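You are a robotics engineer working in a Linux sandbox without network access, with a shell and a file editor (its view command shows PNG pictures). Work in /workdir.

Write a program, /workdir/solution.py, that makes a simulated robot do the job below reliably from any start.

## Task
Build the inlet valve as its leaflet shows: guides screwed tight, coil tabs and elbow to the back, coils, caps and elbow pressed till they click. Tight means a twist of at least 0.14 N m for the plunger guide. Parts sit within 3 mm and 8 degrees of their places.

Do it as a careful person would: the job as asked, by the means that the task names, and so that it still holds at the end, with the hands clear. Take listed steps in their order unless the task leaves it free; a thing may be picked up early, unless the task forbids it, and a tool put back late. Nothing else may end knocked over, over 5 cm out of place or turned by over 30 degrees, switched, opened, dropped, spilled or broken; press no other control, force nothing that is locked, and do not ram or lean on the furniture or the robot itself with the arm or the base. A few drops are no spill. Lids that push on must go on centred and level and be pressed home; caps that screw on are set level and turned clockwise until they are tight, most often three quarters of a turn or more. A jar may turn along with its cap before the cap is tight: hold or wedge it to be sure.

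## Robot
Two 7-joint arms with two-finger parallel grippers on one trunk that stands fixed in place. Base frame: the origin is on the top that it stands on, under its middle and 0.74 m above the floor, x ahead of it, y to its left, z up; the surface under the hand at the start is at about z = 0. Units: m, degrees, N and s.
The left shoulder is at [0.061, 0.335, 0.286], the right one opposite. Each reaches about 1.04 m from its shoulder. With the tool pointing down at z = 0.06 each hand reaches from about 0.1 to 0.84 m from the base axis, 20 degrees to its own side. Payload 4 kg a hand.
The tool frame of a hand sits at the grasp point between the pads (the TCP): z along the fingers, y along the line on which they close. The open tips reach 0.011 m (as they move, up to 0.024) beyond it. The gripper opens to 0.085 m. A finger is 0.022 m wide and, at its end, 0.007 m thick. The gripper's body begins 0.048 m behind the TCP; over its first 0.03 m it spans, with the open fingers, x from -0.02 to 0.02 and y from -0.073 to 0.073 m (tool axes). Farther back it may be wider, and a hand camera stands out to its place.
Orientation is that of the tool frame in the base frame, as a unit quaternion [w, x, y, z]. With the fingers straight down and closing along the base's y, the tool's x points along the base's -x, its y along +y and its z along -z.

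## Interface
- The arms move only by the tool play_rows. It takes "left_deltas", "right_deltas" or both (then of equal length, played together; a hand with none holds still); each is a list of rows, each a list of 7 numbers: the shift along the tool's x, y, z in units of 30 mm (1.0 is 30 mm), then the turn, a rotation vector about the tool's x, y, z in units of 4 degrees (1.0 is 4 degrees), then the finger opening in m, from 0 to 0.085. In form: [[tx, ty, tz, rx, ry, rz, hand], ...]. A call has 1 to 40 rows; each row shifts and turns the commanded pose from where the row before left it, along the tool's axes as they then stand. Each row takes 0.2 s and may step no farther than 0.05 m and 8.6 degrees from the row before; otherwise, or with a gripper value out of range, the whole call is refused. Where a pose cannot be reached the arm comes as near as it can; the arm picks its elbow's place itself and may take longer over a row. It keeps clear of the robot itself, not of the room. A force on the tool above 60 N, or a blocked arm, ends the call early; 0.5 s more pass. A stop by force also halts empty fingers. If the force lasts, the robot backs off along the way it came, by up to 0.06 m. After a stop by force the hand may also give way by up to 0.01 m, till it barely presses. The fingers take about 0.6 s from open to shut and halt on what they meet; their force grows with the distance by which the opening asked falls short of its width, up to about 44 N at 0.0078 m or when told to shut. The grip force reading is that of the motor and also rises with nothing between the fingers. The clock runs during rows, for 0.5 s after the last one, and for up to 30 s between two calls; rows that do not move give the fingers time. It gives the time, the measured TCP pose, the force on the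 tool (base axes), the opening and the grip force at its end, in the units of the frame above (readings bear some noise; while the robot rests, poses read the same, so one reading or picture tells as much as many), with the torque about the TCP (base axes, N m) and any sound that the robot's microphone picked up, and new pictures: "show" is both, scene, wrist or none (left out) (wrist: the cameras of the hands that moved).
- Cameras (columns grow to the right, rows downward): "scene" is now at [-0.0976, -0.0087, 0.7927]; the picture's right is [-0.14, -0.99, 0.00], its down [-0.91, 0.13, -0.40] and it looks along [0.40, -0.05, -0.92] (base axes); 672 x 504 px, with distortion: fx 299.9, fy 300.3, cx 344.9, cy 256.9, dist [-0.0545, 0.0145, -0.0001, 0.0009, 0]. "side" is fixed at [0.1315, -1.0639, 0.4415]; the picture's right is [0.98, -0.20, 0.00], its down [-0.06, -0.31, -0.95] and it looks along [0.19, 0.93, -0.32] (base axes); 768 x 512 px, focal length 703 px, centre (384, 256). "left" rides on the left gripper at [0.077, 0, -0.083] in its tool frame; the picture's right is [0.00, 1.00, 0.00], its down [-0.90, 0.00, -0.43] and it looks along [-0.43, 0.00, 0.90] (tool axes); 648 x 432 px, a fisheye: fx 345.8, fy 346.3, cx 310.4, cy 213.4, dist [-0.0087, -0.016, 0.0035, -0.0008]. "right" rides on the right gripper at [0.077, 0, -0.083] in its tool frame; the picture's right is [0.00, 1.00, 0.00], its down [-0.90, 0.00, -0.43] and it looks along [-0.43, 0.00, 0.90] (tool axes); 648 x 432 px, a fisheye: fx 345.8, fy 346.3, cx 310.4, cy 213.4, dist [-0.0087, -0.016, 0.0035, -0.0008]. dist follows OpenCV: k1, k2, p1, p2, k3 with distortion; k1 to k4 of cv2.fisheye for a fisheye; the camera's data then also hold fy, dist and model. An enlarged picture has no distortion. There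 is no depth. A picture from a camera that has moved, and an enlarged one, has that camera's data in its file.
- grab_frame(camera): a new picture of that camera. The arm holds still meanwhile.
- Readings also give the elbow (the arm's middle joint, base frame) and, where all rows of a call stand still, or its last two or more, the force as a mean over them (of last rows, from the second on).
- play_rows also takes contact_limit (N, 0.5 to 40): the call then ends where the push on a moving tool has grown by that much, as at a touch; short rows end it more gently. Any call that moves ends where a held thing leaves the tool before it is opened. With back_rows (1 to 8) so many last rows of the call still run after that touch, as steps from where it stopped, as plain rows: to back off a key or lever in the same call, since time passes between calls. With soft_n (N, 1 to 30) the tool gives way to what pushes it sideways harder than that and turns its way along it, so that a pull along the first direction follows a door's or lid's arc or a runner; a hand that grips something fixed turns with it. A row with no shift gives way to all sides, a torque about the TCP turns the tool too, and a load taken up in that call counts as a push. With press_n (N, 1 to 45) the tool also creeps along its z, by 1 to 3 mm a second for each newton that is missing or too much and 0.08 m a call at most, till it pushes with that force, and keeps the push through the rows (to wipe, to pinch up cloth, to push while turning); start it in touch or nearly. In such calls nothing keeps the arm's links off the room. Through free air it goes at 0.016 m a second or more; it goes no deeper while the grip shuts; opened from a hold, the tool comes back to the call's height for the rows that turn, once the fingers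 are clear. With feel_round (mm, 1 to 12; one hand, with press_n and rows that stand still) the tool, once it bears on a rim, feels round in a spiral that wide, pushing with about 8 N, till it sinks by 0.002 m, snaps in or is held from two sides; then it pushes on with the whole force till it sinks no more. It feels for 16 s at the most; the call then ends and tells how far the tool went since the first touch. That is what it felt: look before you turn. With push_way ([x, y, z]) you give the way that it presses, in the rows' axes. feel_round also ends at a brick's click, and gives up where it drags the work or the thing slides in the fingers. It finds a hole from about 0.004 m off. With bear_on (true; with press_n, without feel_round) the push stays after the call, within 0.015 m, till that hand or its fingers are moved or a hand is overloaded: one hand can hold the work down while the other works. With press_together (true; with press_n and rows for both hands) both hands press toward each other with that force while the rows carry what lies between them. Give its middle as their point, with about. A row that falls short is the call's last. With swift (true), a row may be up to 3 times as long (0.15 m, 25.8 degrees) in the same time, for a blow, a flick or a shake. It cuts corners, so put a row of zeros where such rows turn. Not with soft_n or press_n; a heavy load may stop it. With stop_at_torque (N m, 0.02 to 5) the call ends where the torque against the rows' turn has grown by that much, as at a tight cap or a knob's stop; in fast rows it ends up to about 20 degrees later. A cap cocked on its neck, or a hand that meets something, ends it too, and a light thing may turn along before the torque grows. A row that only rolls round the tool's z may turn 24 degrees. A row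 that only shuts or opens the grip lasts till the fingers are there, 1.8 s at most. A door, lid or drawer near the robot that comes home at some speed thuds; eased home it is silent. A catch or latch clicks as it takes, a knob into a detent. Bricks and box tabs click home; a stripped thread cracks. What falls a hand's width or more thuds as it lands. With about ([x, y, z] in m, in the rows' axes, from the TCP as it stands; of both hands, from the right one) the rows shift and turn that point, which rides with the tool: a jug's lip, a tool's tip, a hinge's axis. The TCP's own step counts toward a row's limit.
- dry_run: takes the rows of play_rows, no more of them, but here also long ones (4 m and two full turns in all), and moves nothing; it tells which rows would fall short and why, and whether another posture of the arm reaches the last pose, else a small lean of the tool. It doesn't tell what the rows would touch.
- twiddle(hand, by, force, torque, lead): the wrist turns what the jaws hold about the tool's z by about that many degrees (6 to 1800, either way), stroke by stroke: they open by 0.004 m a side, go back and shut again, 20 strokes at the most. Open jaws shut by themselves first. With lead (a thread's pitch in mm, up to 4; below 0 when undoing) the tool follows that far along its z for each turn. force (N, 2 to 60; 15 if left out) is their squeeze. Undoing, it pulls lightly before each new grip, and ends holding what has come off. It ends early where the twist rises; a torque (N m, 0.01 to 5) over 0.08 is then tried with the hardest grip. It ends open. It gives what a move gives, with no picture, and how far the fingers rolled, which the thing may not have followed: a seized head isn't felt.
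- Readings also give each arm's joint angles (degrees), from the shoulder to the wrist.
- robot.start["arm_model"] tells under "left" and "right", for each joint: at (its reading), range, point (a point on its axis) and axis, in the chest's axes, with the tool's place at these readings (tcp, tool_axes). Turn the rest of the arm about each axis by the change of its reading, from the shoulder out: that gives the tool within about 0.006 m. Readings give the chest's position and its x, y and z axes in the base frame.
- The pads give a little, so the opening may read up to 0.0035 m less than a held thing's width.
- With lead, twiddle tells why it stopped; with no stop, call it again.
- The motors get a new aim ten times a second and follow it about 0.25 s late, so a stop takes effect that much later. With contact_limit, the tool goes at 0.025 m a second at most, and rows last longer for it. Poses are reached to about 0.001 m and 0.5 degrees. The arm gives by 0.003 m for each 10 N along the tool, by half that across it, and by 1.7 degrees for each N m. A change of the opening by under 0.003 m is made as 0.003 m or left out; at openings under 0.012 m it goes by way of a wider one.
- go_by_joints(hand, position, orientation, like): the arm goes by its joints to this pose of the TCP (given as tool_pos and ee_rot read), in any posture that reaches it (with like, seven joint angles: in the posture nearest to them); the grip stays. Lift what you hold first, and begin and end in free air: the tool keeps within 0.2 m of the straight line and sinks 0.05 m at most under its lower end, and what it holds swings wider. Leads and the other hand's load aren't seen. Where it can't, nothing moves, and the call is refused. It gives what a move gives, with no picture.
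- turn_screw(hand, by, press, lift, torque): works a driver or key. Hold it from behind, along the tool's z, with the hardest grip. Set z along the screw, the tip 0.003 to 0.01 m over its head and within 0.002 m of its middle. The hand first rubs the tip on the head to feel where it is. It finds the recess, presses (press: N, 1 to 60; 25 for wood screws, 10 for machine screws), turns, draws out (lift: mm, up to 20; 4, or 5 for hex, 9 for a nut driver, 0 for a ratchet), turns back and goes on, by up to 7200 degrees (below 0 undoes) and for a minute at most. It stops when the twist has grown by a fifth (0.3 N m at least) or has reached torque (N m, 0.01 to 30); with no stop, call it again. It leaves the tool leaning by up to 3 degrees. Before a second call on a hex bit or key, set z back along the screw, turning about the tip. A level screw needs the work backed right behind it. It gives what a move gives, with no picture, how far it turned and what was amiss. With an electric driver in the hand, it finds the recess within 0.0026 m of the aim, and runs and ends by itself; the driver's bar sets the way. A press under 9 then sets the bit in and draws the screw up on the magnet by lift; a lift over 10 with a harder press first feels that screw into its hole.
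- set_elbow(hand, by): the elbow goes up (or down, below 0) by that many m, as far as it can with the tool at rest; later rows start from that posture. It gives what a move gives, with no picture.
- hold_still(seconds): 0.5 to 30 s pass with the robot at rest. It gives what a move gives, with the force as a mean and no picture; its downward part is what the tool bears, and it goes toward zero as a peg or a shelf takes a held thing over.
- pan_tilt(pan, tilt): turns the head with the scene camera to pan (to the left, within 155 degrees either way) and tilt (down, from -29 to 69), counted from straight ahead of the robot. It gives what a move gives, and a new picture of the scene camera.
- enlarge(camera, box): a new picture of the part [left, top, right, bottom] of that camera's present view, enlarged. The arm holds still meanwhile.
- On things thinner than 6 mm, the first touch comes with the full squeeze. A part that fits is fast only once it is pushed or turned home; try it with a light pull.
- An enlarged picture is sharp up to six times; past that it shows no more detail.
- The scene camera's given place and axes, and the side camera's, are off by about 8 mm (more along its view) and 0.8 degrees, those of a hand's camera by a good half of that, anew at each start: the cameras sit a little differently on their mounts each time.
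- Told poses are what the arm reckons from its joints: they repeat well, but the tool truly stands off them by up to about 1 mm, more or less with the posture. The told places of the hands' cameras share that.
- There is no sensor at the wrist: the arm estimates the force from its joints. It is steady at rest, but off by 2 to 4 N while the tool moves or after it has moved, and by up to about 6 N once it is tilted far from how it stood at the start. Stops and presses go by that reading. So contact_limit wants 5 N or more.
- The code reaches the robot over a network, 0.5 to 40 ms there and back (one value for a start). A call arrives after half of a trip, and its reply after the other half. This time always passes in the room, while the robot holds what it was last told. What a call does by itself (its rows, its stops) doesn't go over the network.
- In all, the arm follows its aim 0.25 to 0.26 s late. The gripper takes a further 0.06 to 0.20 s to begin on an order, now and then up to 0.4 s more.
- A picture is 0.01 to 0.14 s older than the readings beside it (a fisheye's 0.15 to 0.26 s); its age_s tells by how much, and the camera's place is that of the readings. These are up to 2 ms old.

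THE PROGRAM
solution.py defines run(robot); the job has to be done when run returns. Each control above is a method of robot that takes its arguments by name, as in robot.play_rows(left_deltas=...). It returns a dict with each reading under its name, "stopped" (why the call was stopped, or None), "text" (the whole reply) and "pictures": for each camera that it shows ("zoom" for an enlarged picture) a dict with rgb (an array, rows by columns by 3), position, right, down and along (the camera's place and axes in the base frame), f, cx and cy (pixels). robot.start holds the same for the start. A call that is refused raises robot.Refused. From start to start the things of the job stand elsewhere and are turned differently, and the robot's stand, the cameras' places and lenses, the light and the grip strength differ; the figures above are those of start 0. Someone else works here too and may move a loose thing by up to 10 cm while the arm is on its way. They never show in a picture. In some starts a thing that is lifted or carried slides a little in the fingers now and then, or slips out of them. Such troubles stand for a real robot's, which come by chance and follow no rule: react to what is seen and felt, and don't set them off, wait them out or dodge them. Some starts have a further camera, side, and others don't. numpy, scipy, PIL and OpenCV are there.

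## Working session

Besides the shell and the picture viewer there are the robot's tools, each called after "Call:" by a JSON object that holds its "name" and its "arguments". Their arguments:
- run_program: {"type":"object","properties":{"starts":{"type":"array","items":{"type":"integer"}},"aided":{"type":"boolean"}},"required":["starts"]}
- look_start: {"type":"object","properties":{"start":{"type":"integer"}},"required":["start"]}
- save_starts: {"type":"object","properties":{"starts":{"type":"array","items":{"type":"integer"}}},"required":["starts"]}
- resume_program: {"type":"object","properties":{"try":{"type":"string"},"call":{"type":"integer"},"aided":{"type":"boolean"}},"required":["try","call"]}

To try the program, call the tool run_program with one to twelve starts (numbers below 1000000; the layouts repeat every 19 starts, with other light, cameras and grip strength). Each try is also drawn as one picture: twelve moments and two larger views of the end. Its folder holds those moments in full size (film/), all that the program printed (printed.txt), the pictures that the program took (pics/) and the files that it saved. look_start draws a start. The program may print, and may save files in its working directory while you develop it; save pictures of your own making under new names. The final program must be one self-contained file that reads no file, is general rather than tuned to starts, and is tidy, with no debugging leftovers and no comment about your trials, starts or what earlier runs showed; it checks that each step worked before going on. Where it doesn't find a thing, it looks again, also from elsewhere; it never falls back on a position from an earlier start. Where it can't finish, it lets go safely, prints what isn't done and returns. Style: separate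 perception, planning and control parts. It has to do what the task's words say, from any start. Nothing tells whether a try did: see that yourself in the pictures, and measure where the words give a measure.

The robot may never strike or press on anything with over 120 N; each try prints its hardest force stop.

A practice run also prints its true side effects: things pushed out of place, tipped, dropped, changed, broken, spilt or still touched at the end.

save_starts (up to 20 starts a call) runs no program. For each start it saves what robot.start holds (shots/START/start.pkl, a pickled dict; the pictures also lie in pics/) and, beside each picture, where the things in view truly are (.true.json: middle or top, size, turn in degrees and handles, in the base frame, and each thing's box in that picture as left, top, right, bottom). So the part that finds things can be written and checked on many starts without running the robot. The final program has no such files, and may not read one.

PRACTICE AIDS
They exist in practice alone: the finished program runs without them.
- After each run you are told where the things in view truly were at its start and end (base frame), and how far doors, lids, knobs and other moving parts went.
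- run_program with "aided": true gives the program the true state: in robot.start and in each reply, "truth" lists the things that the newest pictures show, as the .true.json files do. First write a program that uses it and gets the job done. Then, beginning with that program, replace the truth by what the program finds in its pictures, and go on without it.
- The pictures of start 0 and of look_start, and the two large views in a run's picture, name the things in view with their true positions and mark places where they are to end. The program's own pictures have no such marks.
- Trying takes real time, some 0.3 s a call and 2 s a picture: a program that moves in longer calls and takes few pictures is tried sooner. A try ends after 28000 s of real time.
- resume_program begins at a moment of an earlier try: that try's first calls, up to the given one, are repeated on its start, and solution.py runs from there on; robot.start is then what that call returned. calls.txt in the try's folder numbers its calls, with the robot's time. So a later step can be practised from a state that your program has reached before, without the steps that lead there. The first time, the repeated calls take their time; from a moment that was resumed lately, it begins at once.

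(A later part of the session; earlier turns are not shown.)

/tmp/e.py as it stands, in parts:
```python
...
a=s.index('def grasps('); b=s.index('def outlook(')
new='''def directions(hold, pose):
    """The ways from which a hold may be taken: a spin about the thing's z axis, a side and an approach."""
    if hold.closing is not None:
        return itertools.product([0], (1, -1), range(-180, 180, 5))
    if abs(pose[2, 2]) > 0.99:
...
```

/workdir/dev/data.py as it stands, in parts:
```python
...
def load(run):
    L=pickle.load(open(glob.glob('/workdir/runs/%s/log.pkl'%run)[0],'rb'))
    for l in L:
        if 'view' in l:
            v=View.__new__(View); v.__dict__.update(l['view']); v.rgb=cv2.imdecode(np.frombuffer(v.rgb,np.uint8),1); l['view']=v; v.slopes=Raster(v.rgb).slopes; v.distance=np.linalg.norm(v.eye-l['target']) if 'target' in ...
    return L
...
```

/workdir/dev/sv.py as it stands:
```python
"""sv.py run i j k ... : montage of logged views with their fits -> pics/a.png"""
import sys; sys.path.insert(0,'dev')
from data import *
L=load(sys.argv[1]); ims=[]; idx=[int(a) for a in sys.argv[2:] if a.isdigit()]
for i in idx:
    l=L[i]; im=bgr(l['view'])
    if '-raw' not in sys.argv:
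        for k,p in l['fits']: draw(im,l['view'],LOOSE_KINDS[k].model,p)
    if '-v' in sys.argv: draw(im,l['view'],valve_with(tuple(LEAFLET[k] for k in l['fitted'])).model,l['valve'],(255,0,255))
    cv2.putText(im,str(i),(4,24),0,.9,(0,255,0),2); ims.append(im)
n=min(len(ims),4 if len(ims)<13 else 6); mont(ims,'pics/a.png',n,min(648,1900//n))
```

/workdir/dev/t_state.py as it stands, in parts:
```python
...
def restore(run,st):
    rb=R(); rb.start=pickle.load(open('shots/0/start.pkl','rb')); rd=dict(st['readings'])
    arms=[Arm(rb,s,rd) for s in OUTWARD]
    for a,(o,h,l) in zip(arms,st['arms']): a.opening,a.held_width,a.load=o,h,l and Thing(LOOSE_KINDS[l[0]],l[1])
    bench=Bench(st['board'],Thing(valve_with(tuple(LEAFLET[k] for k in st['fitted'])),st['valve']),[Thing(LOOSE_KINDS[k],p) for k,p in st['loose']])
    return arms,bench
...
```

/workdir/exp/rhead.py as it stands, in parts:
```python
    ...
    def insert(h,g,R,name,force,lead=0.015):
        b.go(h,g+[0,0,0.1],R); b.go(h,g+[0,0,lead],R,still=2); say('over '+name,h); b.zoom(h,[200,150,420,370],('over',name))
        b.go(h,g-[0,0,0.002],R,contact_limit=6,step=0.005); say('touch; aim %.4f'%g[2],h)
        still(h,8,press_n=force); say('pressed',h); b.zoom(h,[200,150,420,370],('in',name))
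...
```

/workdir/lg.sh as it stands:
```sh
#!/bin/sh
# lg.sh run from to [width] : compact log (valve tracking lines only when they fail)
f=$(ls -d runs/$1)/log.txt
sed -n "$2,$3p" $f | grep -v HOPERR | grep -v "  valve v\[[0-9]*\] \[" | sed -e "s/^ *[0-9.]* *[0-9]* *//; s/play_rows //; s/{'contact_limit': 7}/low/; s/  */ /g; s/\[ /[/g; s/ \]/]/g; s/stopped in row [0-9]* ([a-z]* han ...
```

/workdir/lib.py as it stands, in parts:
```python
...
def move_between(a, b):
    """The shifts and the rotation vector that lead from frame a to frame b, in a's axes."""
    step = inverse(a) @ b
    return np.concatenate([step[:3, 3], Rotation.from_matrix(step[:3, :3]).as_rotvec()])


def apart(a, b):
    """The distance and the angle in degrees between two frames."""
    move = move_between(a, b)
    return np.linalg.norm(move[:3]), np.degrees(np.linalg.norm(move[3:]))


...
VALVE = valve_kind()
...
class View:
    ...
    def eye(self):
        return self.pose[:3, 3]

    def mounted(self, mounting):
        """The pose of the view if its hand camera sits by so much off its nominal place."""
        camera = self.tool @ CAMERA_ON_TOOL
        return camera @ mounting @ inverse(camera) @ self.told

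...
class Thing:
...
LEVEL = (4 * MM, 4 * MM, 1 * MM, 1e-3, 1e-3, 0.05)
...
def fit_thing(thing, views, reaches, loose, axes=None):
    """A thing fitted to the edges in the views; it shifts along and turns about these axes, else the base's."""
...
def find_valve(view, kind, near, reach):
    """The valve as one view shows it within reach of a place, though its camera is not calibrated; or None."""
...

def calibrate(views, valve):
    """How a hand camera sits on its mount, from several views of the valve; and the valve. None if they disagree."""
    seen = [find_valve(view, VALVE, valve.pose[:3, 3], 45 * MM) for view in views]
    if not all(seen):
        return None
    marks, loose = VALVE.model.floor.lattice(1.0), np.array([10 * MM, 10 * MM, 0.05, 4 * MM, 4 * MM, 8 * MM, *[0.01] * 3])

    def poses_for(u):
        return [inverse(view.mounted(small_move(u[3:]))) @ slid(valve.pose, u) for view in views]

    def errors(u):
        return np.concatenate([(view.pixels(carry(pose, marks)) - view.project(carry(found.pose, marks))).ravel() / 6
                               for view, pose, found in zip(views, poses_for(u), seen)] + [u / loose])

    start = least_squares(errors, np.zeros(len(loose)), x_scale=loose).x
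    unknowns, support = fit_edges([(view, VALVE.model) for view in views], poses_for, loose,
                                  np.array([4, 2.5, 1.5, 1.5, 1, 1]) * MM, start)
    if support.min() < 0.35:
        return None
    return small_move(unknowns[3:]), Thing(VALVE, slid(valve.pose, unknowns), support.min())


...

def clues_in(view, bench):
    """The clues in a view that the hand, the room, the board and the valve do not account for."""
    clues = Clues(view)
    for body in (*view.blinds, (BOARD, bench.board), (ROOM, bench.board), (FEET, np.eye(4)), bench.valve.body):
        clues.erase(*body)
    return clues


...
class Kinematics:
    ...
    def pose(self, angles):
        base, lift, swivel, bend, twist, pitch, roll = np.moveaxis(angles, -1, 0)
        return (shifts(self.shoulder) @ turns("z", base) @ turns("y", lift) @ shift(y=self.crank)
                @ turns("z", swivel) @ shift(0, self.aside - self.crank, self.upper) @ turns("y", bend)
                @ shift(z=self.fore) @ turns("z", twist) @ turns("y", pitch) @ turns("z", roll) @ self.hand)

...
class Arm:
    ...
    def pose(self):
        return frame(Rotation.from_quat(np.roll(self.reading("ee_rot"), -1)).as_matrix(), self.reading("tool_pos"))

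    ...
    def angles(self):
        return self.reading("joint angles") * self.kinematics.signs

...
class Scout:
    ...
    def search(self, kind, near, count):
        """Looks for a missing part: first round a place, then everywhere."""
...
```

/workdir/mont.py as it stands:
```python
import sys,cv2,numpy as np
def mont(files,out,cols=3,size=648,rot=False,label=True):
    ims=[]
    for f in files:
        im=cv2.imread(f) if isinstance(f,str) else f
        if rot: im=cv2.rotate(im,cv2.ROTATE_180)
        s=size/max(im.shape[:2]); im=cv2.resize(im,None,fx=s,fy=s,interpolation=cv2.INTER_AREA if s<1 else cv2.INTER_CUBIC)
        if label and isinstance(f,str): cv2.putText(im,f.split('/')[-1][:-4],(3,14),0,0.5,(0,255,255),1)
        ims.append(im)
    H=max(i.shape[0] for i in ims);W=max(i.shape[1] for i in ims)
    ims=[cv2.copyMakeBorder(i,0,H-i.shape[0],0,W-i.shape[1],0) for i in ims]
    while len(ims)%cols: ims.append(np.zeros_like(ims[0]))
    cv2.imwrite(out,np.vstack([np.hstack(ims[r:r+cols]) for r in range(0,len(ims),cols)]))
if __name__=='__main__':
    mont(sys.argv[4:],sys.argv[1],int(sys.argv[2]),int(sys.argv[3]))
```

```bash
cd /workdir; cat > dev/s_stats.py <<'E'
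"""(support, share) of true and false study results in logged runs"""
import re,glob,pickle,sys,numpy as np,collections
rows=[]
for d in sorted(glob.glob('runs/02[5-9]*')+glob.glob('runs/0[3-9]*')):
    try: L=pickle.load(open(d+'/log.pkl','rb'))
    except Exception: continue
    for line in open(d+'/log.txt'):
        m=re.search(r'study v\[(\d+), (\d+)',line)
        if not m: continue
        T=(L[int(m[1])]['truth'] or [])+(L[int(m[2])]['truth'] or [])
        if not T: continue
        for k,p,t,s,h in re.findall(r'([a-z ]+)@\[([^\]]*)\] tilt (\d+) hd \S+ sup (\S+) sh ([-\d.]+)',line):
            k=k.strip(); p=np.array(p.split(),float)/1e3
            dd=min([np.linalg.norm(p-x['centre']) for x in T if k.split()[-1] in x['name'] and (k!='plunger' or 'steel' in x['name'])]+[1])
            rows.append((k.split()[-1],dd<(.006 if k in('plunger','diaphragm','screen') else .012),float(s),float(h),int(t),d[5:],m[1]))
for k in sorted({r[0] for r in rows}):
    T=sorted([r for r in rows if r[0]==k and r[1]],key=lambda r:r[2]+r[3]); F=sorted([r for r in rows if r[0]==k and not r[1]],key=lambda r:-r[2]-r[3])
    print(k,len(T),len(F)); print('  true ',[r[2:] for r in T[:7]]); print('  false',[r[2:] for r in F[:7]])
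E
python3 dev/s_stats.py; grep -h calibrate runs/02[5-7]*/log.txt | grep -o 'sup [0-9.]*' | sort | head -12 | tr '\n' ' '; python3 dev/sv.py 027_start100 1 2 3 8 9 10 12 13 14 19 20 21 -v
```

```text
cap 89 0
  true  [(0.43, 0.27, 0, '027_start100', '88'), (0.49, 0.47, 0, '027_start100', '86'), (0.52, 0.5, 0, '026_start76', '137'), (0.42, 0.63, 88, '027_start105', '164'), (0.56, 0.5, 0, '026_start87', '686'), (0.43, 0.63, 90, '026_start87', '714'), (0.48, 0.59, 0, '026_start83', '147')]
  false []
coil 48 0
  true  [(0.36, 0.41, 179, '027_start104', '158'), (0.37, 0.42, 0, '027_start96', '97'), (0.39, 0.42, 0, '026_start87', '19'), (0.45, 0.38, 0, '026_start76', '39'), (0.42, 0.43, 0, '027_start96', '87'), (0.42, 0.46, 0, '026_start87', '279'), (0.44, 0.45, 0, '027_start97', '124')]
  false []
diaphragm 43 79
  true  [(0.45, 0.17, 0, '026_start76', '41'), (0.51, 0.25, 0, '026_start76', '39'), (0.42, 0.45, 0, '027_start104', '62'), (0.45, 0.42, 46, '027_start99', '36'), (0.36, 0.52, 0, '027_start104', '90'), (0.49, 0.42, 0, '026_start83', '37'), (0.65, 0.27, 0, '026_start76', '35')]
  false [(0.43, 0.29, 121, '026_start87', '189'), (0.38, 0.3, 117, '027_start97', '23'), (0.41, 0.26, 117, '027_start108', '93'), (0.35, 0.27, 120, '026_start87', '189'), (0.35, 0.26, 116, '026_start87', '107'), (0.37, 0.24, 121, '026_start87', '189'), (0.35, 0.26, 119, '026_start87', '327')]
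elbow 32 0
  true  [(0.45, 0.47, 90, '027_start100', '100'), (0.5, 0.43, 91, '027_start108', '21'), (0.38, 0.55, 91, '027_start100', '104'), (0.39, 0.56, 92, '026_start84', '23'), (0.43, 0.53, 90, '026_start84', '37'), (0.37, 0.61, 88, '027_start96', '17'), (0.6, 0.41, 90, '026_start79', '26')]
  false []
guide 92 1
  true  [(0.54, 0.06, 107, '026_start76', '83'), (0.36, 0.3, 109, '027_start105', '21'), (0.46, 0.21, 106, '027_start105', '72'), (0.37, 0.32, 0, '027_start99', '89'), (0.5, 0.22, 106, '026_start87', '92'), (0.41, 0.31, 108, '027_start105', '101'), (0.46, 0.27, 89, '027_start108', '80')]
  false [(0.28, 0.29, 80, '027_start99', '17')]
plunger 71 12
  true  [(0.37, 0.09, 0, '026_start76', '39'), (0.42, 0.06, 0, '027_start100', '84'), (0.41, 0.14, 0, '027_start100', '147'), (0.32, 0.24, 0, '026_start88', '70'), (0.36, 0.25, 0, '027_start100', '128'), (0.35, 0.27, 0, '026_start88', '63'), (0.36, 0.26, 0, '027_start105', '65')]
  false [(0.36, 0.3, 74, '027_start101', '45'), (0.3, 0.32, 85, '027_start101', '19'), (0.37, 0.12, 90, '026_start87', '542'), (0.28, 0.19, 91, '026_start87', '444'), (0.28, 0.17, 84, '027_start96', '48'), (0.25, 0.2, 91, '026_start87', '510'), (0.29, 0.16, 95, '027_start99', '36')]
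screen 45 0
  true  [(0.45, 0.32, 0, '026_start76', '41'), (0.41, 0.37, 0, '027_start97', '137'), (0.44, 0.37, 0, '027_start108', '132'), (0.44, 0.38, 0, '027_start96', '107'), (0.46, 0.38, 0, '027_start101', '122'), (0.45, 0.39, 0, '027_start104', '21'), (0.51, 0.35, 0, '026_start88', '70')]
  false []
sup 0.37 sup 0.39 sup 0.40 sup 0.41 sup 0.42 sup 0.44 sup 0.44 sup 0.44 sup 0.44 sup 0.45 sup 0.45 sup 0.46 
```

View /workdir/pics/a.png

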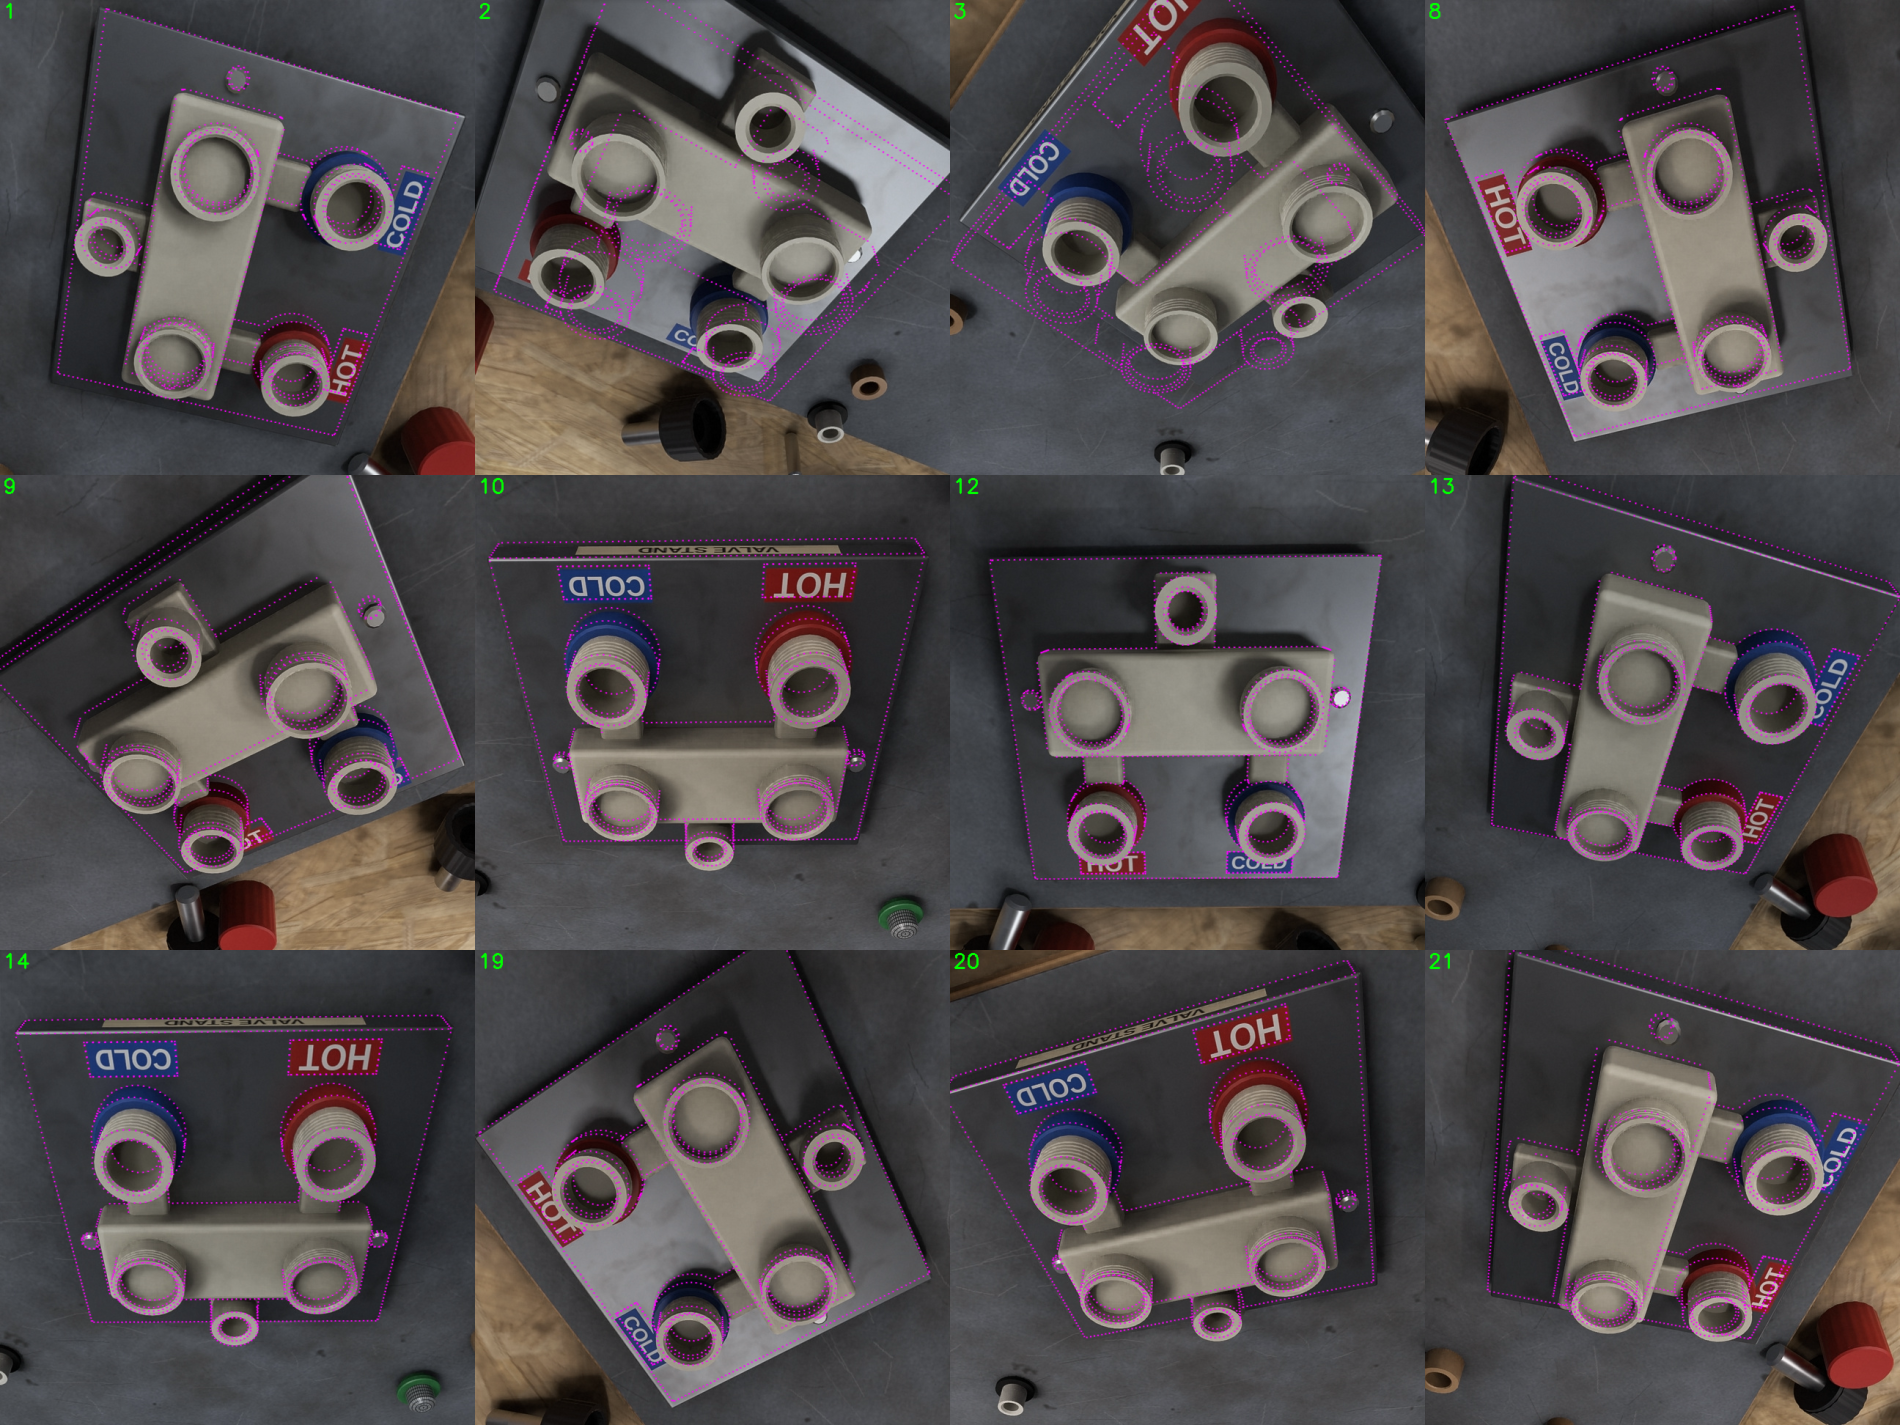

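```bash
cd /workdir; cat >> dev/s_stats.py <<'E'
print('false standing',[r for r in rows if not r[1] and r[4]<2])
print('true lying plungers',[r[2:] for r in rows if r[1] and r[4]>2 and r[0]=='plunger'])
print('true standing plungers',sorted([r[2:4] for r in rows if r[1] and r[4]<2 and r[0]=='plunger'])[:25])
E
python3 dev/s_stats.py | tail -3; cat > /tmp/t2.py <<'E'
import sys; sys.path.insert(0,'dev')
from data import *
import lib
L=load('027_start100')
fe=lib.fit_edges
def fe2(pairs,*a):
    r=fe(pairs,*a)
    if len(pairs)>1: print('  support',r[1])
    return r
lib.fit_edges=fe2
for ids in ((1,2,3),(8,9,10),(12,13,14),(19,20,21)):
    views=[L[i]['view'] for i in ids]; v=Thing(VALVE,L[ids[0]]['valve'])
    print(ids,[ (lambda t:t and round(t.support,2))(find_valve(w,VALVE,v.pose[:3,3],.045)) for w in views])
    r=calibrate(views,v); print(r and move_between(np.eye(4),r[0]))
E
python3 /tmp/t2.py; sed -n '/^class Sighting/,$p' src/c_views.py
```

```text
false standing []
true lying plungers [(0.63, 0.4, 89, '027_start104', '19'), (0.5, 0.4, 91, '027_start104', '97'), (0.48, 0.31, 91, '027_start104', '101'), (0.39, 0.33, 91, '027_start96', '48')]
true standing plungers [(0.3, 0.35), (0.32, 0.24), (0.32, 0.33), (0.34, 0.36), (0.34, 0.37), (0.35, 0.27), (0.36, 0.25), (0.36, 0.26), (0.37, 0.09), (0.37, 0.3), (0.37, 0.35), (0.37, 0.39), (0.38, 0.37), (0.39, 0.38), (0.4, 0.34), (0.4, 0.34), (0.4, 0.34), (0.41, 0.14), (0.42, 0.06), (0.42, 0.24), (0.43, 0.32), (0.43, 0.34), (0.43, 0.34), (0.44, 0.33), (0.45, 0.34)]
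(1, 2, 3) [np.float64(0.68), np.float64(0.67), np.float64(0.63)]
  support [0.6026 0.3874 0.6029]
[-0.0014  0.0049  0.0115 -0.003  -0.0027 -0.0076]
(8, 9, 10) [np.float64(0.7), np.float64(0.61), np.float64(0.6)]
  support [0.6844 0.2857 0.5894]
None
(12, 13, 14) [np.float64(0.69), np.float64(0.58), np.float64(0.61)]
  support [0.688  0.5974 0.6101]
[-0.0022  0.0046  0.0115 -0.0036 -0.0021  0.0006]
(19, 20, 21) [np.float64(0.68), np.float64(0.59), np.float64(0.59)]
  support [0.6781 0.3634 0.5507]
[-0.     -0.0024  0.0025 -0.0005 -0.0057  0.0073]
class Sighting:
    """The visible edge points of a model at some pose, and the picture's edges near them."""

    def __init__(self, view, model, in_camera, reach):
        points, directions = model.lines(inverse(in_camera)[:3, 3])
        seen = view.unblocked(carry(view.pose @ in_camera, points))
        self.view, self.points, self.share_seen = view, points[seen], seen.mean() if len(seen) else 0.0
        spots = carry(in_camera, self.points)
        self.pixels = view.pixels(spots)
        run = view.pixels(carry(in_camera, self.points + 1e-4 * directions[seen])) - self.pixels
        self.scale = view.focal / max(np.median(spots[:, 2]) if len(spots) else 1.0, 0.02)
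        self.normals = unit(run[:, ::-1] * (1, -1))
        self.lengths = np.minimum(np.linalg.norm(run, axis=1) / (1e-4 * self.scale), 1.0)
        self.offsets = self.strengths = np.zeros((0, 1))
        if len(spots):
            self.offsets, self.strengths = view.edges_across(self.pixels, self.normals, max(reach * self.scale, 3))

    def moved(self, in_camera):
        """How far (px) each edge point goes across its edge when the model takes another pose."""
        return np.sum((self.view.pixels(carry(in_camera, self.points)) - self.pixels) * self.normals, axis=1)

    def match(self, moved, spread):
        """For each edge point: the way (px) to the picture's edges, and how sure that is."""
        gaps = self.offsets - moved[:, None]
        weights = self.strengths * np.exp(-0.5 * (gaps / max(spread * self.scale, 0.8)) ** 2)
        total = weights.sum(1)
        return (weights * gaps).sum(1) / (total + 1e-9), self.lengths * np.minimum(total, 1.0)

    def support(self, moved):
        """The share of the edges that the picture bears out, with all directions counting alike."""
        angles = np.arctan2(self.normals[:, 1], self.normals[:, 0])
        bins = np.cos(angles - np.arange(8)[:, None] * np.pi / 8) ** 8
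        return np.mean(bins @ self.match(moved, 0.25 * MM)[1] / np.maximum(bins @ self.lengths, 3.0))


def fit_edges(subjects, poses_for, loose, reaches, start=None):
    """Finds the unknowns that lay models' edges on their pictures' edges.

    subjects is a list of (view, model); poses_for(unknowns) gives each model's pose in its
    camera; loose tells how far each unknown may be expected to stray from zero; reaches are
    the ever shorter distances over which edges are sought. Returns the unknowns and, for each
    subject, the share of its edges that the picture bears out.
    """
    loose = np.asarray(loose, float)
    unknowns = np.zeros(len(loose)) if start is None else np.array(start, float)
    for reach in reaches:
        poses = poses_for(unknowns)
        sightings = [Sighting(view, model, pose, reach) for (view, model), pose in zip(subjects, poses)]
        nudged = [poses_for(unknowns + 1e-5 * axis) for axis in np.eye(len(loose))]
        slopes = [np.stack([s.moved(other[i]) for other in nudged], 1) / 1e-5 for i, s in enumerate(sightings)]
        change = np.zeros(len(loose))
        for spread in reach * np.array([0.6, 0.6, 0.5, 0.4, 0.3, 0.3]):
            normal, pull = np.diag(loose ** -2.0), -(unknowns + change) / loose ** 2
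            for sighting, slope in zip(sightings, slopes):
                gaps, weights = sighting.match(slope @ change, spread)
                weights = weights / max(3 * spread * sighting.scale, 2.0) ** 2
                normal = normal + slope.T @ (slope * weights[:, None])
                pull = pull + slope.T @ (weights * gaps)
            change += 1.3 * np.linalg.solve(normal, pull)
        unknowns = unknowns + change
    return unknowns, np.array([sighting.support(slope @ change) for sighting, slope in zip(sightings, slopes)])
```

```bash
cd /workdir; cat > /tmp/t2.py <<'E'
import sys; sys.path.insert(0,'dev')
from data import *
import lib,re
src=open('lib.py').read()
exec(src[src.index('def calibrate'):src.index('def clues_in')].replace('0.35','0.0'))
for run,sets in (('027_start100',((1,2,3),(8,9,10),(12,13,14),(19,20,21))),('027_start96',((1,2,3),(8,9,10))),('027_start104',((1,2,3),(8,9,10)))):
  L=load(run)
  for ids in sets:
    views=[L[i]['view'] for i in ids]; v=Thing(VALVE,L[ids[0]]['valve'])
    m,val=calibrate(views,v); print(run,ids,(move_between(np.eye(4),m)*[1e3,1e3,1e3,57,57,57]).round(2))
    for w in views:
        w.pose=w.mounted(m); f=fit_thing(val,[w],(2.5,1.5,1),LEVEL); print('   ',(move_between(val.pose,f.pose)*[1e3,1e3,1e3,57,57,57]).round(2),round(f.support,2),w.tool[:3,3].round(2),w.tool[:3,0].round(1))
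E
python3 /tmp/t2.py
```

```text
027_start100 (1, 2, 3) [-1.39  4.93 11.49 -0.17 -0.15 -0.43]
    [ 0.04  0.13  0.43  0.01 -0.03  0.08] 0.67 [ 0.27 -0.07  0.18] [ 0.3 -1.  -0. ]
    [ 1.07 -0.11  0.7   0.06 -0.01 -0.03] 0.63 [ 0.3  -0.07  0.18] [ 0.8  0.5 -0.4]
    [-0.03 -0.16 -0.35 -0.02  0.02 -0.03] 0.63 [ 0.25 -0.07  0.18] [-0.7  0.7 -0.4]
027_start100 (8, 9, 10) [-0.18 -1.77  1.81  0.13 -0.13 -0.08]
    [ 0.06  0.05  0.03  0.04  0.01 -0.06] 0.7 [ 0.27 -0.1   0.18] [ 0.3  1.  -0. ]
    [-1.14  0.47  0.43  0.04 -0.02  0.18] 0.59 [ 0.3  -0.1   0.18] [ 0.8 -0.5 -0.4]
    [-0.02 -0.09  0.    0.01 -0.02  0.04] 0.6 [ 0.23 -0.08  0.18] [-0.9 -0.  -0.4]
027_start100 (12, 13, 14) [-2.18  4.59 11.47 -0.21 -0.12  0.04]
    [ 0.03 -0.03  0.13  0.01  0.   -0.03] 0.69 [ 0.25 -0.08  0.19] [ 1. -0. -0.]
    [ 0.01  0.09 -0.04  0.   -0.01  0.1 ] 0.61 [ 0.28 -0.11  0.18] [ 0.2 -0.9 -0.4]
    [ 0.02 -0.01 -0.15  0.01  0.   -0.05] 0.62 [ 0.23 -0.08  0.18] [-0.9  0.  -0.4]
027_start100 (19, 20, 21) [-0.01 -2.44  2.47 -0.03 -0.32  0.42]
    [-0.    0.1  -0.01 -0.02  0.01 -0.05] 0.71 [ 0.26 -0.09  0.19] [ 0.5  0.9 -0. ]
    [ 0.99 -0.7  -0.65  0.02 -0.04 -0.25] 0.57 [ 0.24 -0.07  0.18] [-0.9  0.2 -0.4]
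    [-0.25  0.   -0.12  0.   -0.    0.12] 0.6 [ 0.28 -0.11  0.18] [ 0.2 -0.9 -0.4]
027_start96 (1, 2, 3) [ -6.57   1.76 -11.94  -0.63   0.11  -0.04]
    [-0.05 -0.07  0.02  0.01 -0.02 -0.03] 0.59 [ 0.26 -0.02  0.19] [ 0.3 -1.  -0. ]
    [-0.01  0.18 -0.12 -0.02  0.01  0.14] 0.61 [ 0.3  -0.01  0.18] [ 0.8  0.5 -0.4]
    [ 0.12 -0.45 -0.31 -0.03 -0.01 -0.16] 0.54 [0.25 0.   0.18] [-0.2  0.9 -0.4]
027_start96 (8, 9, 10) [-5.9  -0.18 -7.29 -0.06 -0.2  -0.  ]
    [-0.1  -0.01 -0.1  -0.01 -0.    0.01] 0.68 [ 0.27 -0.05  0.18] [ 0.3  1.  -0. ]
    [ 0.1  -0.36 -0.27  0.02 -0.02  0.16] 0.57 [ 0.3  -0.05  0.18] [ 0.8 -0.5 -0.4]
    [ 0.04 -0.01  0.46  0.02 -0.01 -0.09] 0.59 [ 0.26 -0.06  0.18] [-0.2 -0.9 -0.4]
027_start104 (1, 2, 3) [-1.8   1.04 -6.73 -0.33 -0.38  0.27]
    [-0.14 -0.54 -0.99 -0.04  0.01  0.1 ] 0.64 [0.27 0.   0.18] [ 0.3  1.  -0. ]
    [ 0.32  0.12 -0.03 -0.   -0.02 -0.3 ] 0.55 [ 0.31 -0.    0.18] [ 0.8 -0.5 -0.4]
    [-0.14 -0.03  0.12  0.02 -0.01  0.06] 0.58 [ 0.27 -0.02  0.18] [-0.2 -0.9 -0.4]
027_start104 (8, 9, 10) [  1.27   0.38 -12.58  -0.34   0.23   0.01]
    [ 0.06  0.1   0.44 -0.02 -0.02  0.04] 0.63 [0.27 0.   0.18] [ 0.3  1.  -0. ]
    [ 0.   -0.15 -0.07 -0.02  0.   -0.31] 0.55 [0.3  0.   0.18] [ 0.8 -0.5 -0.4]
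    [ 0.04  0.19 -0.25 -0.   -0.01  0.13] 0.57 [ 0.26 -0.01  0.18] [-0.2 -0.9 -0.4]
```

```bash
cd /workdir; grep -h 'study v\[\(19\|45\),' runs/027_start101/log.txt | cut -c1-300;  grep -h 'study v\[\(23\),' runs/027_start97/log.txt| cut -c1-300; grep -h 'study v\[\(158\),' runs/027_start104/log.txt| cut -c1-300; python3 dev/sv.py 027_start101 19 20 45 46; cp pics/a.png pics/b.png; python3 dev/sv.py 027_start104 158 159 160 161; python3 -c "
import cv2,numpy as np
cv2.imwrite('pics/a.png',np.vstack([cv2.imread('pics/b.png'),cv2.imread('pics/a.png')]))"
```

```text
 117.1   29 study v[19, 20] plunger@[147.6  -0.3  15. ] tilt 0 hd -0 sup 0.48 sh 0.37; plunger@[166.9  62.5   5.2] tilt 85 hd 130 sup 0.30 sh 0.32
 379.3   45 study v[45, 46] plunger@[147.4  -0.   15. ] tilt 0 hd 0 sup 0.49 sh 0.34; plunger@[164.3  63.1   7.6] tilt 74 hd 131 sup 0.36 sh 0.30
 191.9   31 study v[23, 24] diaphragm@[196.8 337.8  20.4] tilt 117 hd 180 sup 0.38 sh 0.30; diaphragm@[196.9 306.7  20.5] tilt 118 hd -180 sup 0.31 sh 0.17
1570.5  146 study v[158, 159] blue coil@[418.   92.2  27.4] tilt 179 hd -103 sup 0.36 sh 0.41
```

View /workdir/pics/a.png

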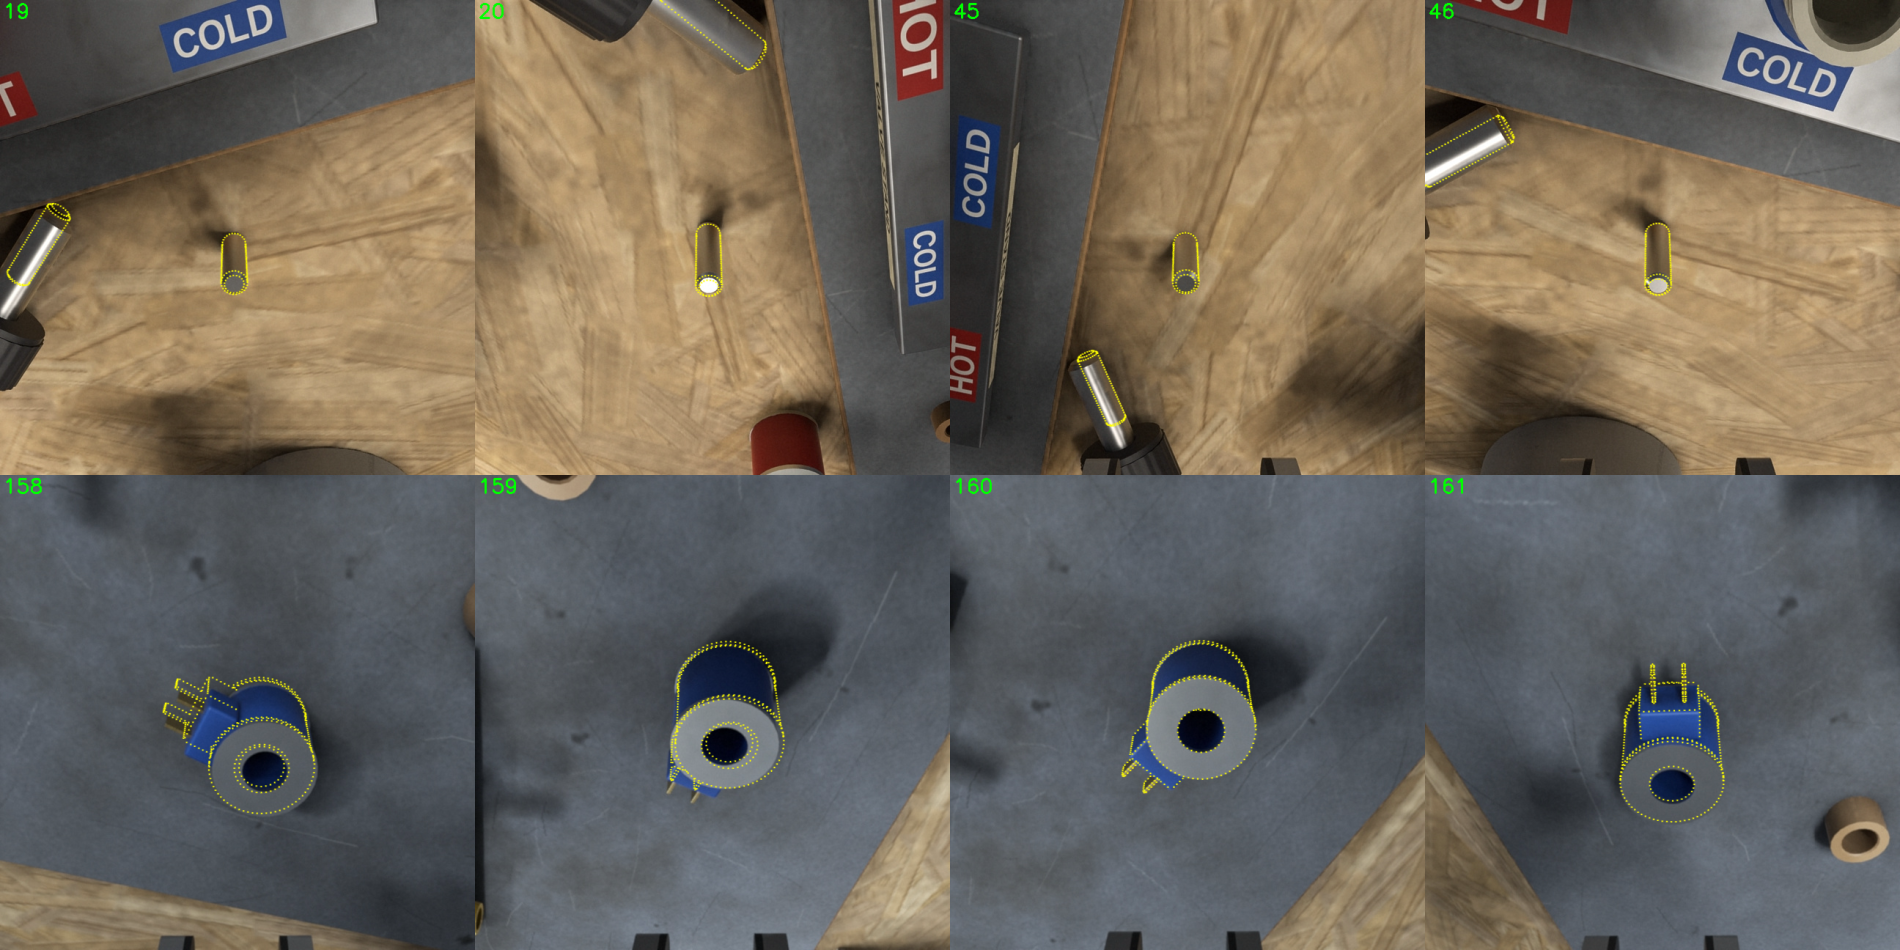

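```bash
cd /workdir; echo 96; ./lg.sh 027_start96 108 130 190;  ./lg.sh 027_start96 372 412 170; echo 97; ./lg.sh 027_start97 50 72 190; python3 dev/t_state.py 027_start96 2>&1 | head -30 | cut -c1-200
```

```text
96
#260 l low [293.3 -42.6 86.2] F [-1.8 3.4 6.7] Tz 0.43 w 8.0 g 43.8 
lower [-1.5 0.1 -0.8 -0.1 -0 0.]
load v[52] [0.1 -0.1 0.1] 0 0.47 true-it [-0.7 0.7 -0.4] tilt 1/0
engaged True [0.4 0.6] [0.1 0.]
grip 24.0 -> 23.5 g 0.1 F [-1.6 3.3 4.1] Tz 0.36
seated v[53, 54] plunger@[286.7 -64.2 71.7] tilt 1 hd 0 sup 0.64 sh 0.64 TRUE [287 -65 73.] tilt 0 yaw -4.0
misfit [0.1 -0.5] [0.8 0.]
=== DO guide (red seat) attempt 0 call 270 MB 295
study v[55, 56] guide@[275.5 -172.2 25.1] tilt 105 hd 105 sup 0.44 sh 0.36
plan right final False lean 60/45 open 29.1/29.1 cost 6.0 goal [301.6 -191 11.] grip [-16.9 -0.6 53.6] TRUE [278 -172 25.] tilt 106 yaw -133.0
grip 29.1 -> 29.3 g 0.1 F [-0.5 -0.2 0.6] Tz -0.11
!!! SETBACK the right arm finds no way to its goal call 282
=== DO guide (red seat) attempt 1 call 283 MB 419
study v[57, 58] guide@[260.1 125.9 24.9] tilt 106 hd 165 sup 0.57 sh 0.36
plan right final False lean 46/60 open 51.4/51.4 cost 5.9 goal [442.3 248.7 11.] grip [-15.8 0.5 23.2] TRUE [260 127 25.] tilt 106 yaw 43.0
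grip 51.4 -> 51.2 g 0.0 F [0 -1.3 -0.8] Tz -0.15
hoverfit v[59] [1.7 -0.4 -0.] 0.76 was 0.57
#298 r low [260.2 125.9 41.3] F [-0.5 -0.4 -0.3] Tz -0.04 w 51.2 g 0.0 
lower [0 -0.2 0.5 -0 -0.1 0.3]
grip 26.4 -> 36.0 g 36.6 F [-0.7 0.4 -0.6] Tz 0.02
seated v[127, 128] red cap@[239 2.5 51.9] sup 0.69 sh 0.66 TRUE [239 4 52.] tilt 0 yaw 56.0
misfit [0.1 0.3] [0.2 0.]
=== DO blue cap (blue inlet) attempt 0 call 826 MB 419
study v[129, 130] blue cap@[298.6 -362.4 27.5] sup 0.50 sh 0.71
plan right final False lean 20/20 open 48.5/48.5 cost 2.8 goal [381.6 -171.2 11.] grip [1 -3.7 32.5] TRUE [299 -361 28.] tilt 0 yaw -22.0
grip 48.5 -> 48.5 g 0.0 F [-1.8 -1.6 -0.6] Tz -0.08
hoverfit v[131] [-0.3 -0.5 0.] 0.05 was 0.5
!!! SETBACK the blue cap is not where it was call 838
=== DO blue cap (blue inlet) attempt 1 call 839 MB 444
study v[132, 133] 
stock wanting {}
study v[136, 137] blue cap@[342.1 -284.5 27.5] sup 0.63 sh 0.72
plan right final True lean 0/0 open 48.5/48.5 cost 0.7 goal [238.7 -65.5 35.] grip [0 0 30.8] TRUE [342 -284 28.] tilt 0 yaw -18.0
grip 48.5 -> 48.5 g 0.1 F [-1.4 -0.9 -0.9] Tz 0.02
hoverfit v[138] [-0.1 -0.4 -0.] 0.8 was 0.63
#864 r low [341.8 -284.9 41.1] F [-0.5 -1 1.2] Tz -0.01 w 48.5 g 0.1 
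lower [-0.2 0 0.7 -0.1 -0.1 -0.1]
grip 23.5 -> 32.5 g 43.1 F [-0.7 -1 1.2] Tz -0.07
load v[139] [0.6 0.6 0.4] 0 0.72 true-it [-0.3 -0.9 -1.1] tilt 0/0
#876 r low [239 -64.6 66.1] F [-0.4 0.9 1.] Tz 0.12 w 32.5 g 42.7 
lower [-0.3 -0 -0.9 0.4 -0.2 -0.4]
load v[140] [-0.1 0.3 -0.1] 0 0.59 true-it [-0.5 -0.5 -0.8] tilt 0/0
engaged True [0.9 0.1] [0.4 0.]
grip 48.5 -> 48.5 g 0.0 F [-0.3 -0.3 0.1] Tz -0.02
grip 0.0 -> 0.0 g 35.6 F [-0.6 -1.1 0.5] Tz -0.14
!!! SETBACK the right hand fell short of its goal call 888
=== DO blue cap (blue inlet) attempt 2 call 889 MB 444
seated v[142, 143] blue cap@[239 -65.4 52.9] sup 0.73 sh 0.68 TRUE [239 -64 53.] tilt 0 yaw -35.0
misfit [0.1 1.6] [0.3 0.]
grip 0.0 -> 0.0 g 35.1 F [-0.5 -1.3 0.4] Tz -0.01
#901 r low [238.2 -64.3 93.2] F [-1.6 -1 2.3] Tz -0.03 w 0.0 g 34.6 STOP 
lower [0.4 -0.8 -2.8 0.3 0 -0.2]
#902 r {press_n: 18} [238.5 -63.5 92.9] F [-3.2 -2.1 17.2] Tz -0.04 w 0.0 g 33.8 
#903 r {press_n: 30} [238.2 -63.9 91.5] F [-5.4 -5.7 30.] Tz -0.04 w 0.0 g 33.8 HEARD snap 
97
seated v[39, 40] elbow@[331.6 69.5 52.4] tilt 0 hd -1 sup 0.67 sh 0.61 TRUE [331 70 52.] tilt 0 yaw -91.0
misfit [0.3 -0.3] [0.4 -0.6]
=== DO diaphragm (red seat) attempt 0 call 190 MB 289
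study v[41, 42] diaphragm@[137.2 239.6 7.5] sup 0.59 sh 0.46
plan right final True lean 10/10 open 29.8/29.8 cost 3.8 goal [287.9 103.5 51.] grip [2.1 -0.6 33.5] TRUE [137 240 8.] tilt 0 yaw -95.0
grip 29.8 -> 29.9 g 0.1 F [-1.7 2.4 -1.6] Tz 0.12
hoverfit v[43] [2.2 -0.6 -0.] 0.08 was 0.59
!!! SETBACK the diaphragm is not where it was call 204
=== DO diaphragm (red seat) attempt 1 call 205 MB 396
study v[44, 45] diaphragm@[367.9 -93 18.5] sup 0.49 sh 0.48
plan right final True lean 0/0 open 29.8/29.8 cost 2.6 goal [287.9 103.5 51.] grip [0 0 31.5] TRUE [367 -92 19.] tilt 0 yaw -50.0
grip 29.8 -> 29.9 g 0.0 F [0.2 3.2 -1.9] Tz 0.19
hoverfit v[46] [0.3 0.1 0.] 0.73 was 0.49
!!! SETBACK the right hand fell short of its goal call 221
=== DO diaphragm (red seat) attempt 2 call 222 MB 396
study v[47, 48] diaphragm@[367.8 -92.8 18.5] sup 0.54 sh 0.54
plan right final True lean 0/0 open 29.8/29.8 cost 3.1 goal [287.9 103.5 51.] grip [0 0 31.5] TRUE [367 -92 19.] tilt 0 yaw -50.0
grip 29.8 -> 29.9 g 0.0 F [1 1 -2.2] Tz 0.08
hoverfit v[49] [0.8 -1 0.] 0.74 was 0.54
#242 r low [368.8 -93.1 43.7] F [0.7 0.6 0.7] Tz 0.09 w 29.9 g 0.0 
lower [-0.5 -0.3 -1.2 0 -0.2 0.2]
grip 8.3 -> 13.9 g 25.8 F [0.7 0.5 0.8] Tz 0.1
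load v[50] [-1.7 1.3 -1.2] 0 0.73 true-it [-0.5 -1.8 0.8] tilt 0/0
027_start96 282 right [  7.  -3.   9.  78.  -3. 102.  60.] [ 0.3508 -0.258   0.4797] goal [ 0.2791 -0.2001  0.0782] [[ -28.   52.   -0.  136.   59.   55.  172.]
 [ -28.   52.   -0.  136. -121.  -55.   -8.]] [   inf 0.8551]
  floor 0.135 [[ -28.   36.   -0.  137.   51.   64. -174.]
 [ -28.   36.   -0.  137. -129.  -64.    6.]]
  -> None
  floor 0.22 [[ -28.   21.   -0.  133.   46.   77. -158.]
 [ -28.   21.   -0.  133. -134.  -77.   22.]]
  -> None
```

```bash
cd /workdir; sed -n '214,224p' runs/027_start97/calls.txt | cut -c1-330; python3 - <<'E'
import sys; sys.path.insert(0,'dev')
from t_state import *
for run in ('027_start97','027_start96'):
  for st in pickle.load(open('runs/%s/states.pkl'%run,'rb')):
    if 'fell short' in st['m']:
        arms,b=restore(run,st); a=arms[1]; print(a.angles.round(), a.pose[:3,3], st['goal'][1][:3,3], apart(a.pose,st['goal'][1]), arms[0].angles.round()); print(st['readings']['text'][:900])
E
```

```text
214 392.6 s go_by_joints
215 395.0 s go_by_joints
216 397.4 s go_by_joints
217 398.3 s play_rows
218 398.3 s enlarge
219 399.2 s play_rows
220 400.1 s play_rows
221 401.1 s play_rows
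222 402.8 s play_rows
223 404.9 s go_by_joints
224 404.9 s enlarge
[ 38.  32.  -1. 116.   1.  32.  97.] [ 0.3685 -0.0924  0.0689] [ 0.3679 -0.093   0.0675] (np.float64(0.001619884770957482), np.float64(0.5347089763310254)) [  1.  -1.  24.  76.   0. 100.  89.]
t: 401.1
left_tool_pos: [0.3602, 0.4688, 0.4794]
left_ee_rot: [-0.035, 0.847, -0.53, 0.024]
left_ft_force: [0.6, -1.8, 0.0]
left_wrist_torque: [0.43, 0.12, 0.06]
left_width: 0.0571
left_grasp_force: 0.0
left_joint angles: [-0.8, -0.6, 24.2, 75.6, 0.1, 100.1, 89.1]
left_elbow: [0.0581, 0.3359, 0.707]
right_tool_pos: [0.3685, -0.0924, 0.0689]
right_ee_rot: [-0.004, 0.865, -0.502, 0.001]
right_ft_force: [-1.0, 0.4, -0.5]
right_wrist_torque: [-0.01, 0.02, 0.05]
right_width: 0.0299
right_grasp_force: 0.0
right_joint angles: [38.1, 31.5, 1.0, 116.4, -1.1, 31.8, -96.6]
right_elbow: [0.236, -0.198, 0.645]
right joints allow a turn about the tool's z of: [140.0, -340.0]
chest position: [0.0002, 0.0001, 0.2859]
chest axes: [[1.0, 0.0, 0.0], [0.0, 1.0, 0.0], [0.0, 0.0, 1.0]]
head pan, tilt: [0.8, 65.6]
[ 55.  20.   2. 126.  -1.  34.   7.] [ 0.2383 -0.0639  0.1123] [ 0.24   -0.0657  0.1122] (np.float64(0.0025386000881183596), np.float64(0.3658874042052753)) [ 20.   0.   5.  75.  -0. 100.   1.]
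t: 1624.8
left_tool_pos: [0.3606, 0.4685, 0.4794]
left_ee_rot: [-0.008, 0.978, 0.205, 0.042]
left_ft_force: [-1.1, 2.2, -1.0]
left_wrist_torque: [-0.21, -0.33, 0.09]
left_width: 0.0175
left_grasp_force: 0.0
left_joint angles: [-20.5, 0.0, 4.6, 75.0, -0.2, 100.1, 1.4]
left_elbow: [0.058, 0.3349, 0.7071]
right_tool_pos: [0.2383, -0.0639, 0.1123]
right_ee_rot: [0.001, 0.907, 0.422, 0.0]
right_ft_force: [0.1, -0.3, 0.1]
right_wrist_torque: [0.13, -0.21, -0.21]
right_width: 0.0
right_grasp_force: 35.1
right_joint angles: [54.9, 19.9, -1.5, 125.7, 1.1, 34.3, -7.3]
right_elbow: [0.1471, -0.216, 0.6811]
right joints allow a turn about the tool's z of: [230.0, -260.0]
chest position: [0.0001, 0.0, 0.2856]
chest axes: [[1.0, 0.0, 0.0], [0.0, 1.0, 0.0], [0.0, 0.0, 1.0]]
head pan, tilt: [-21.8, 55.6]
```

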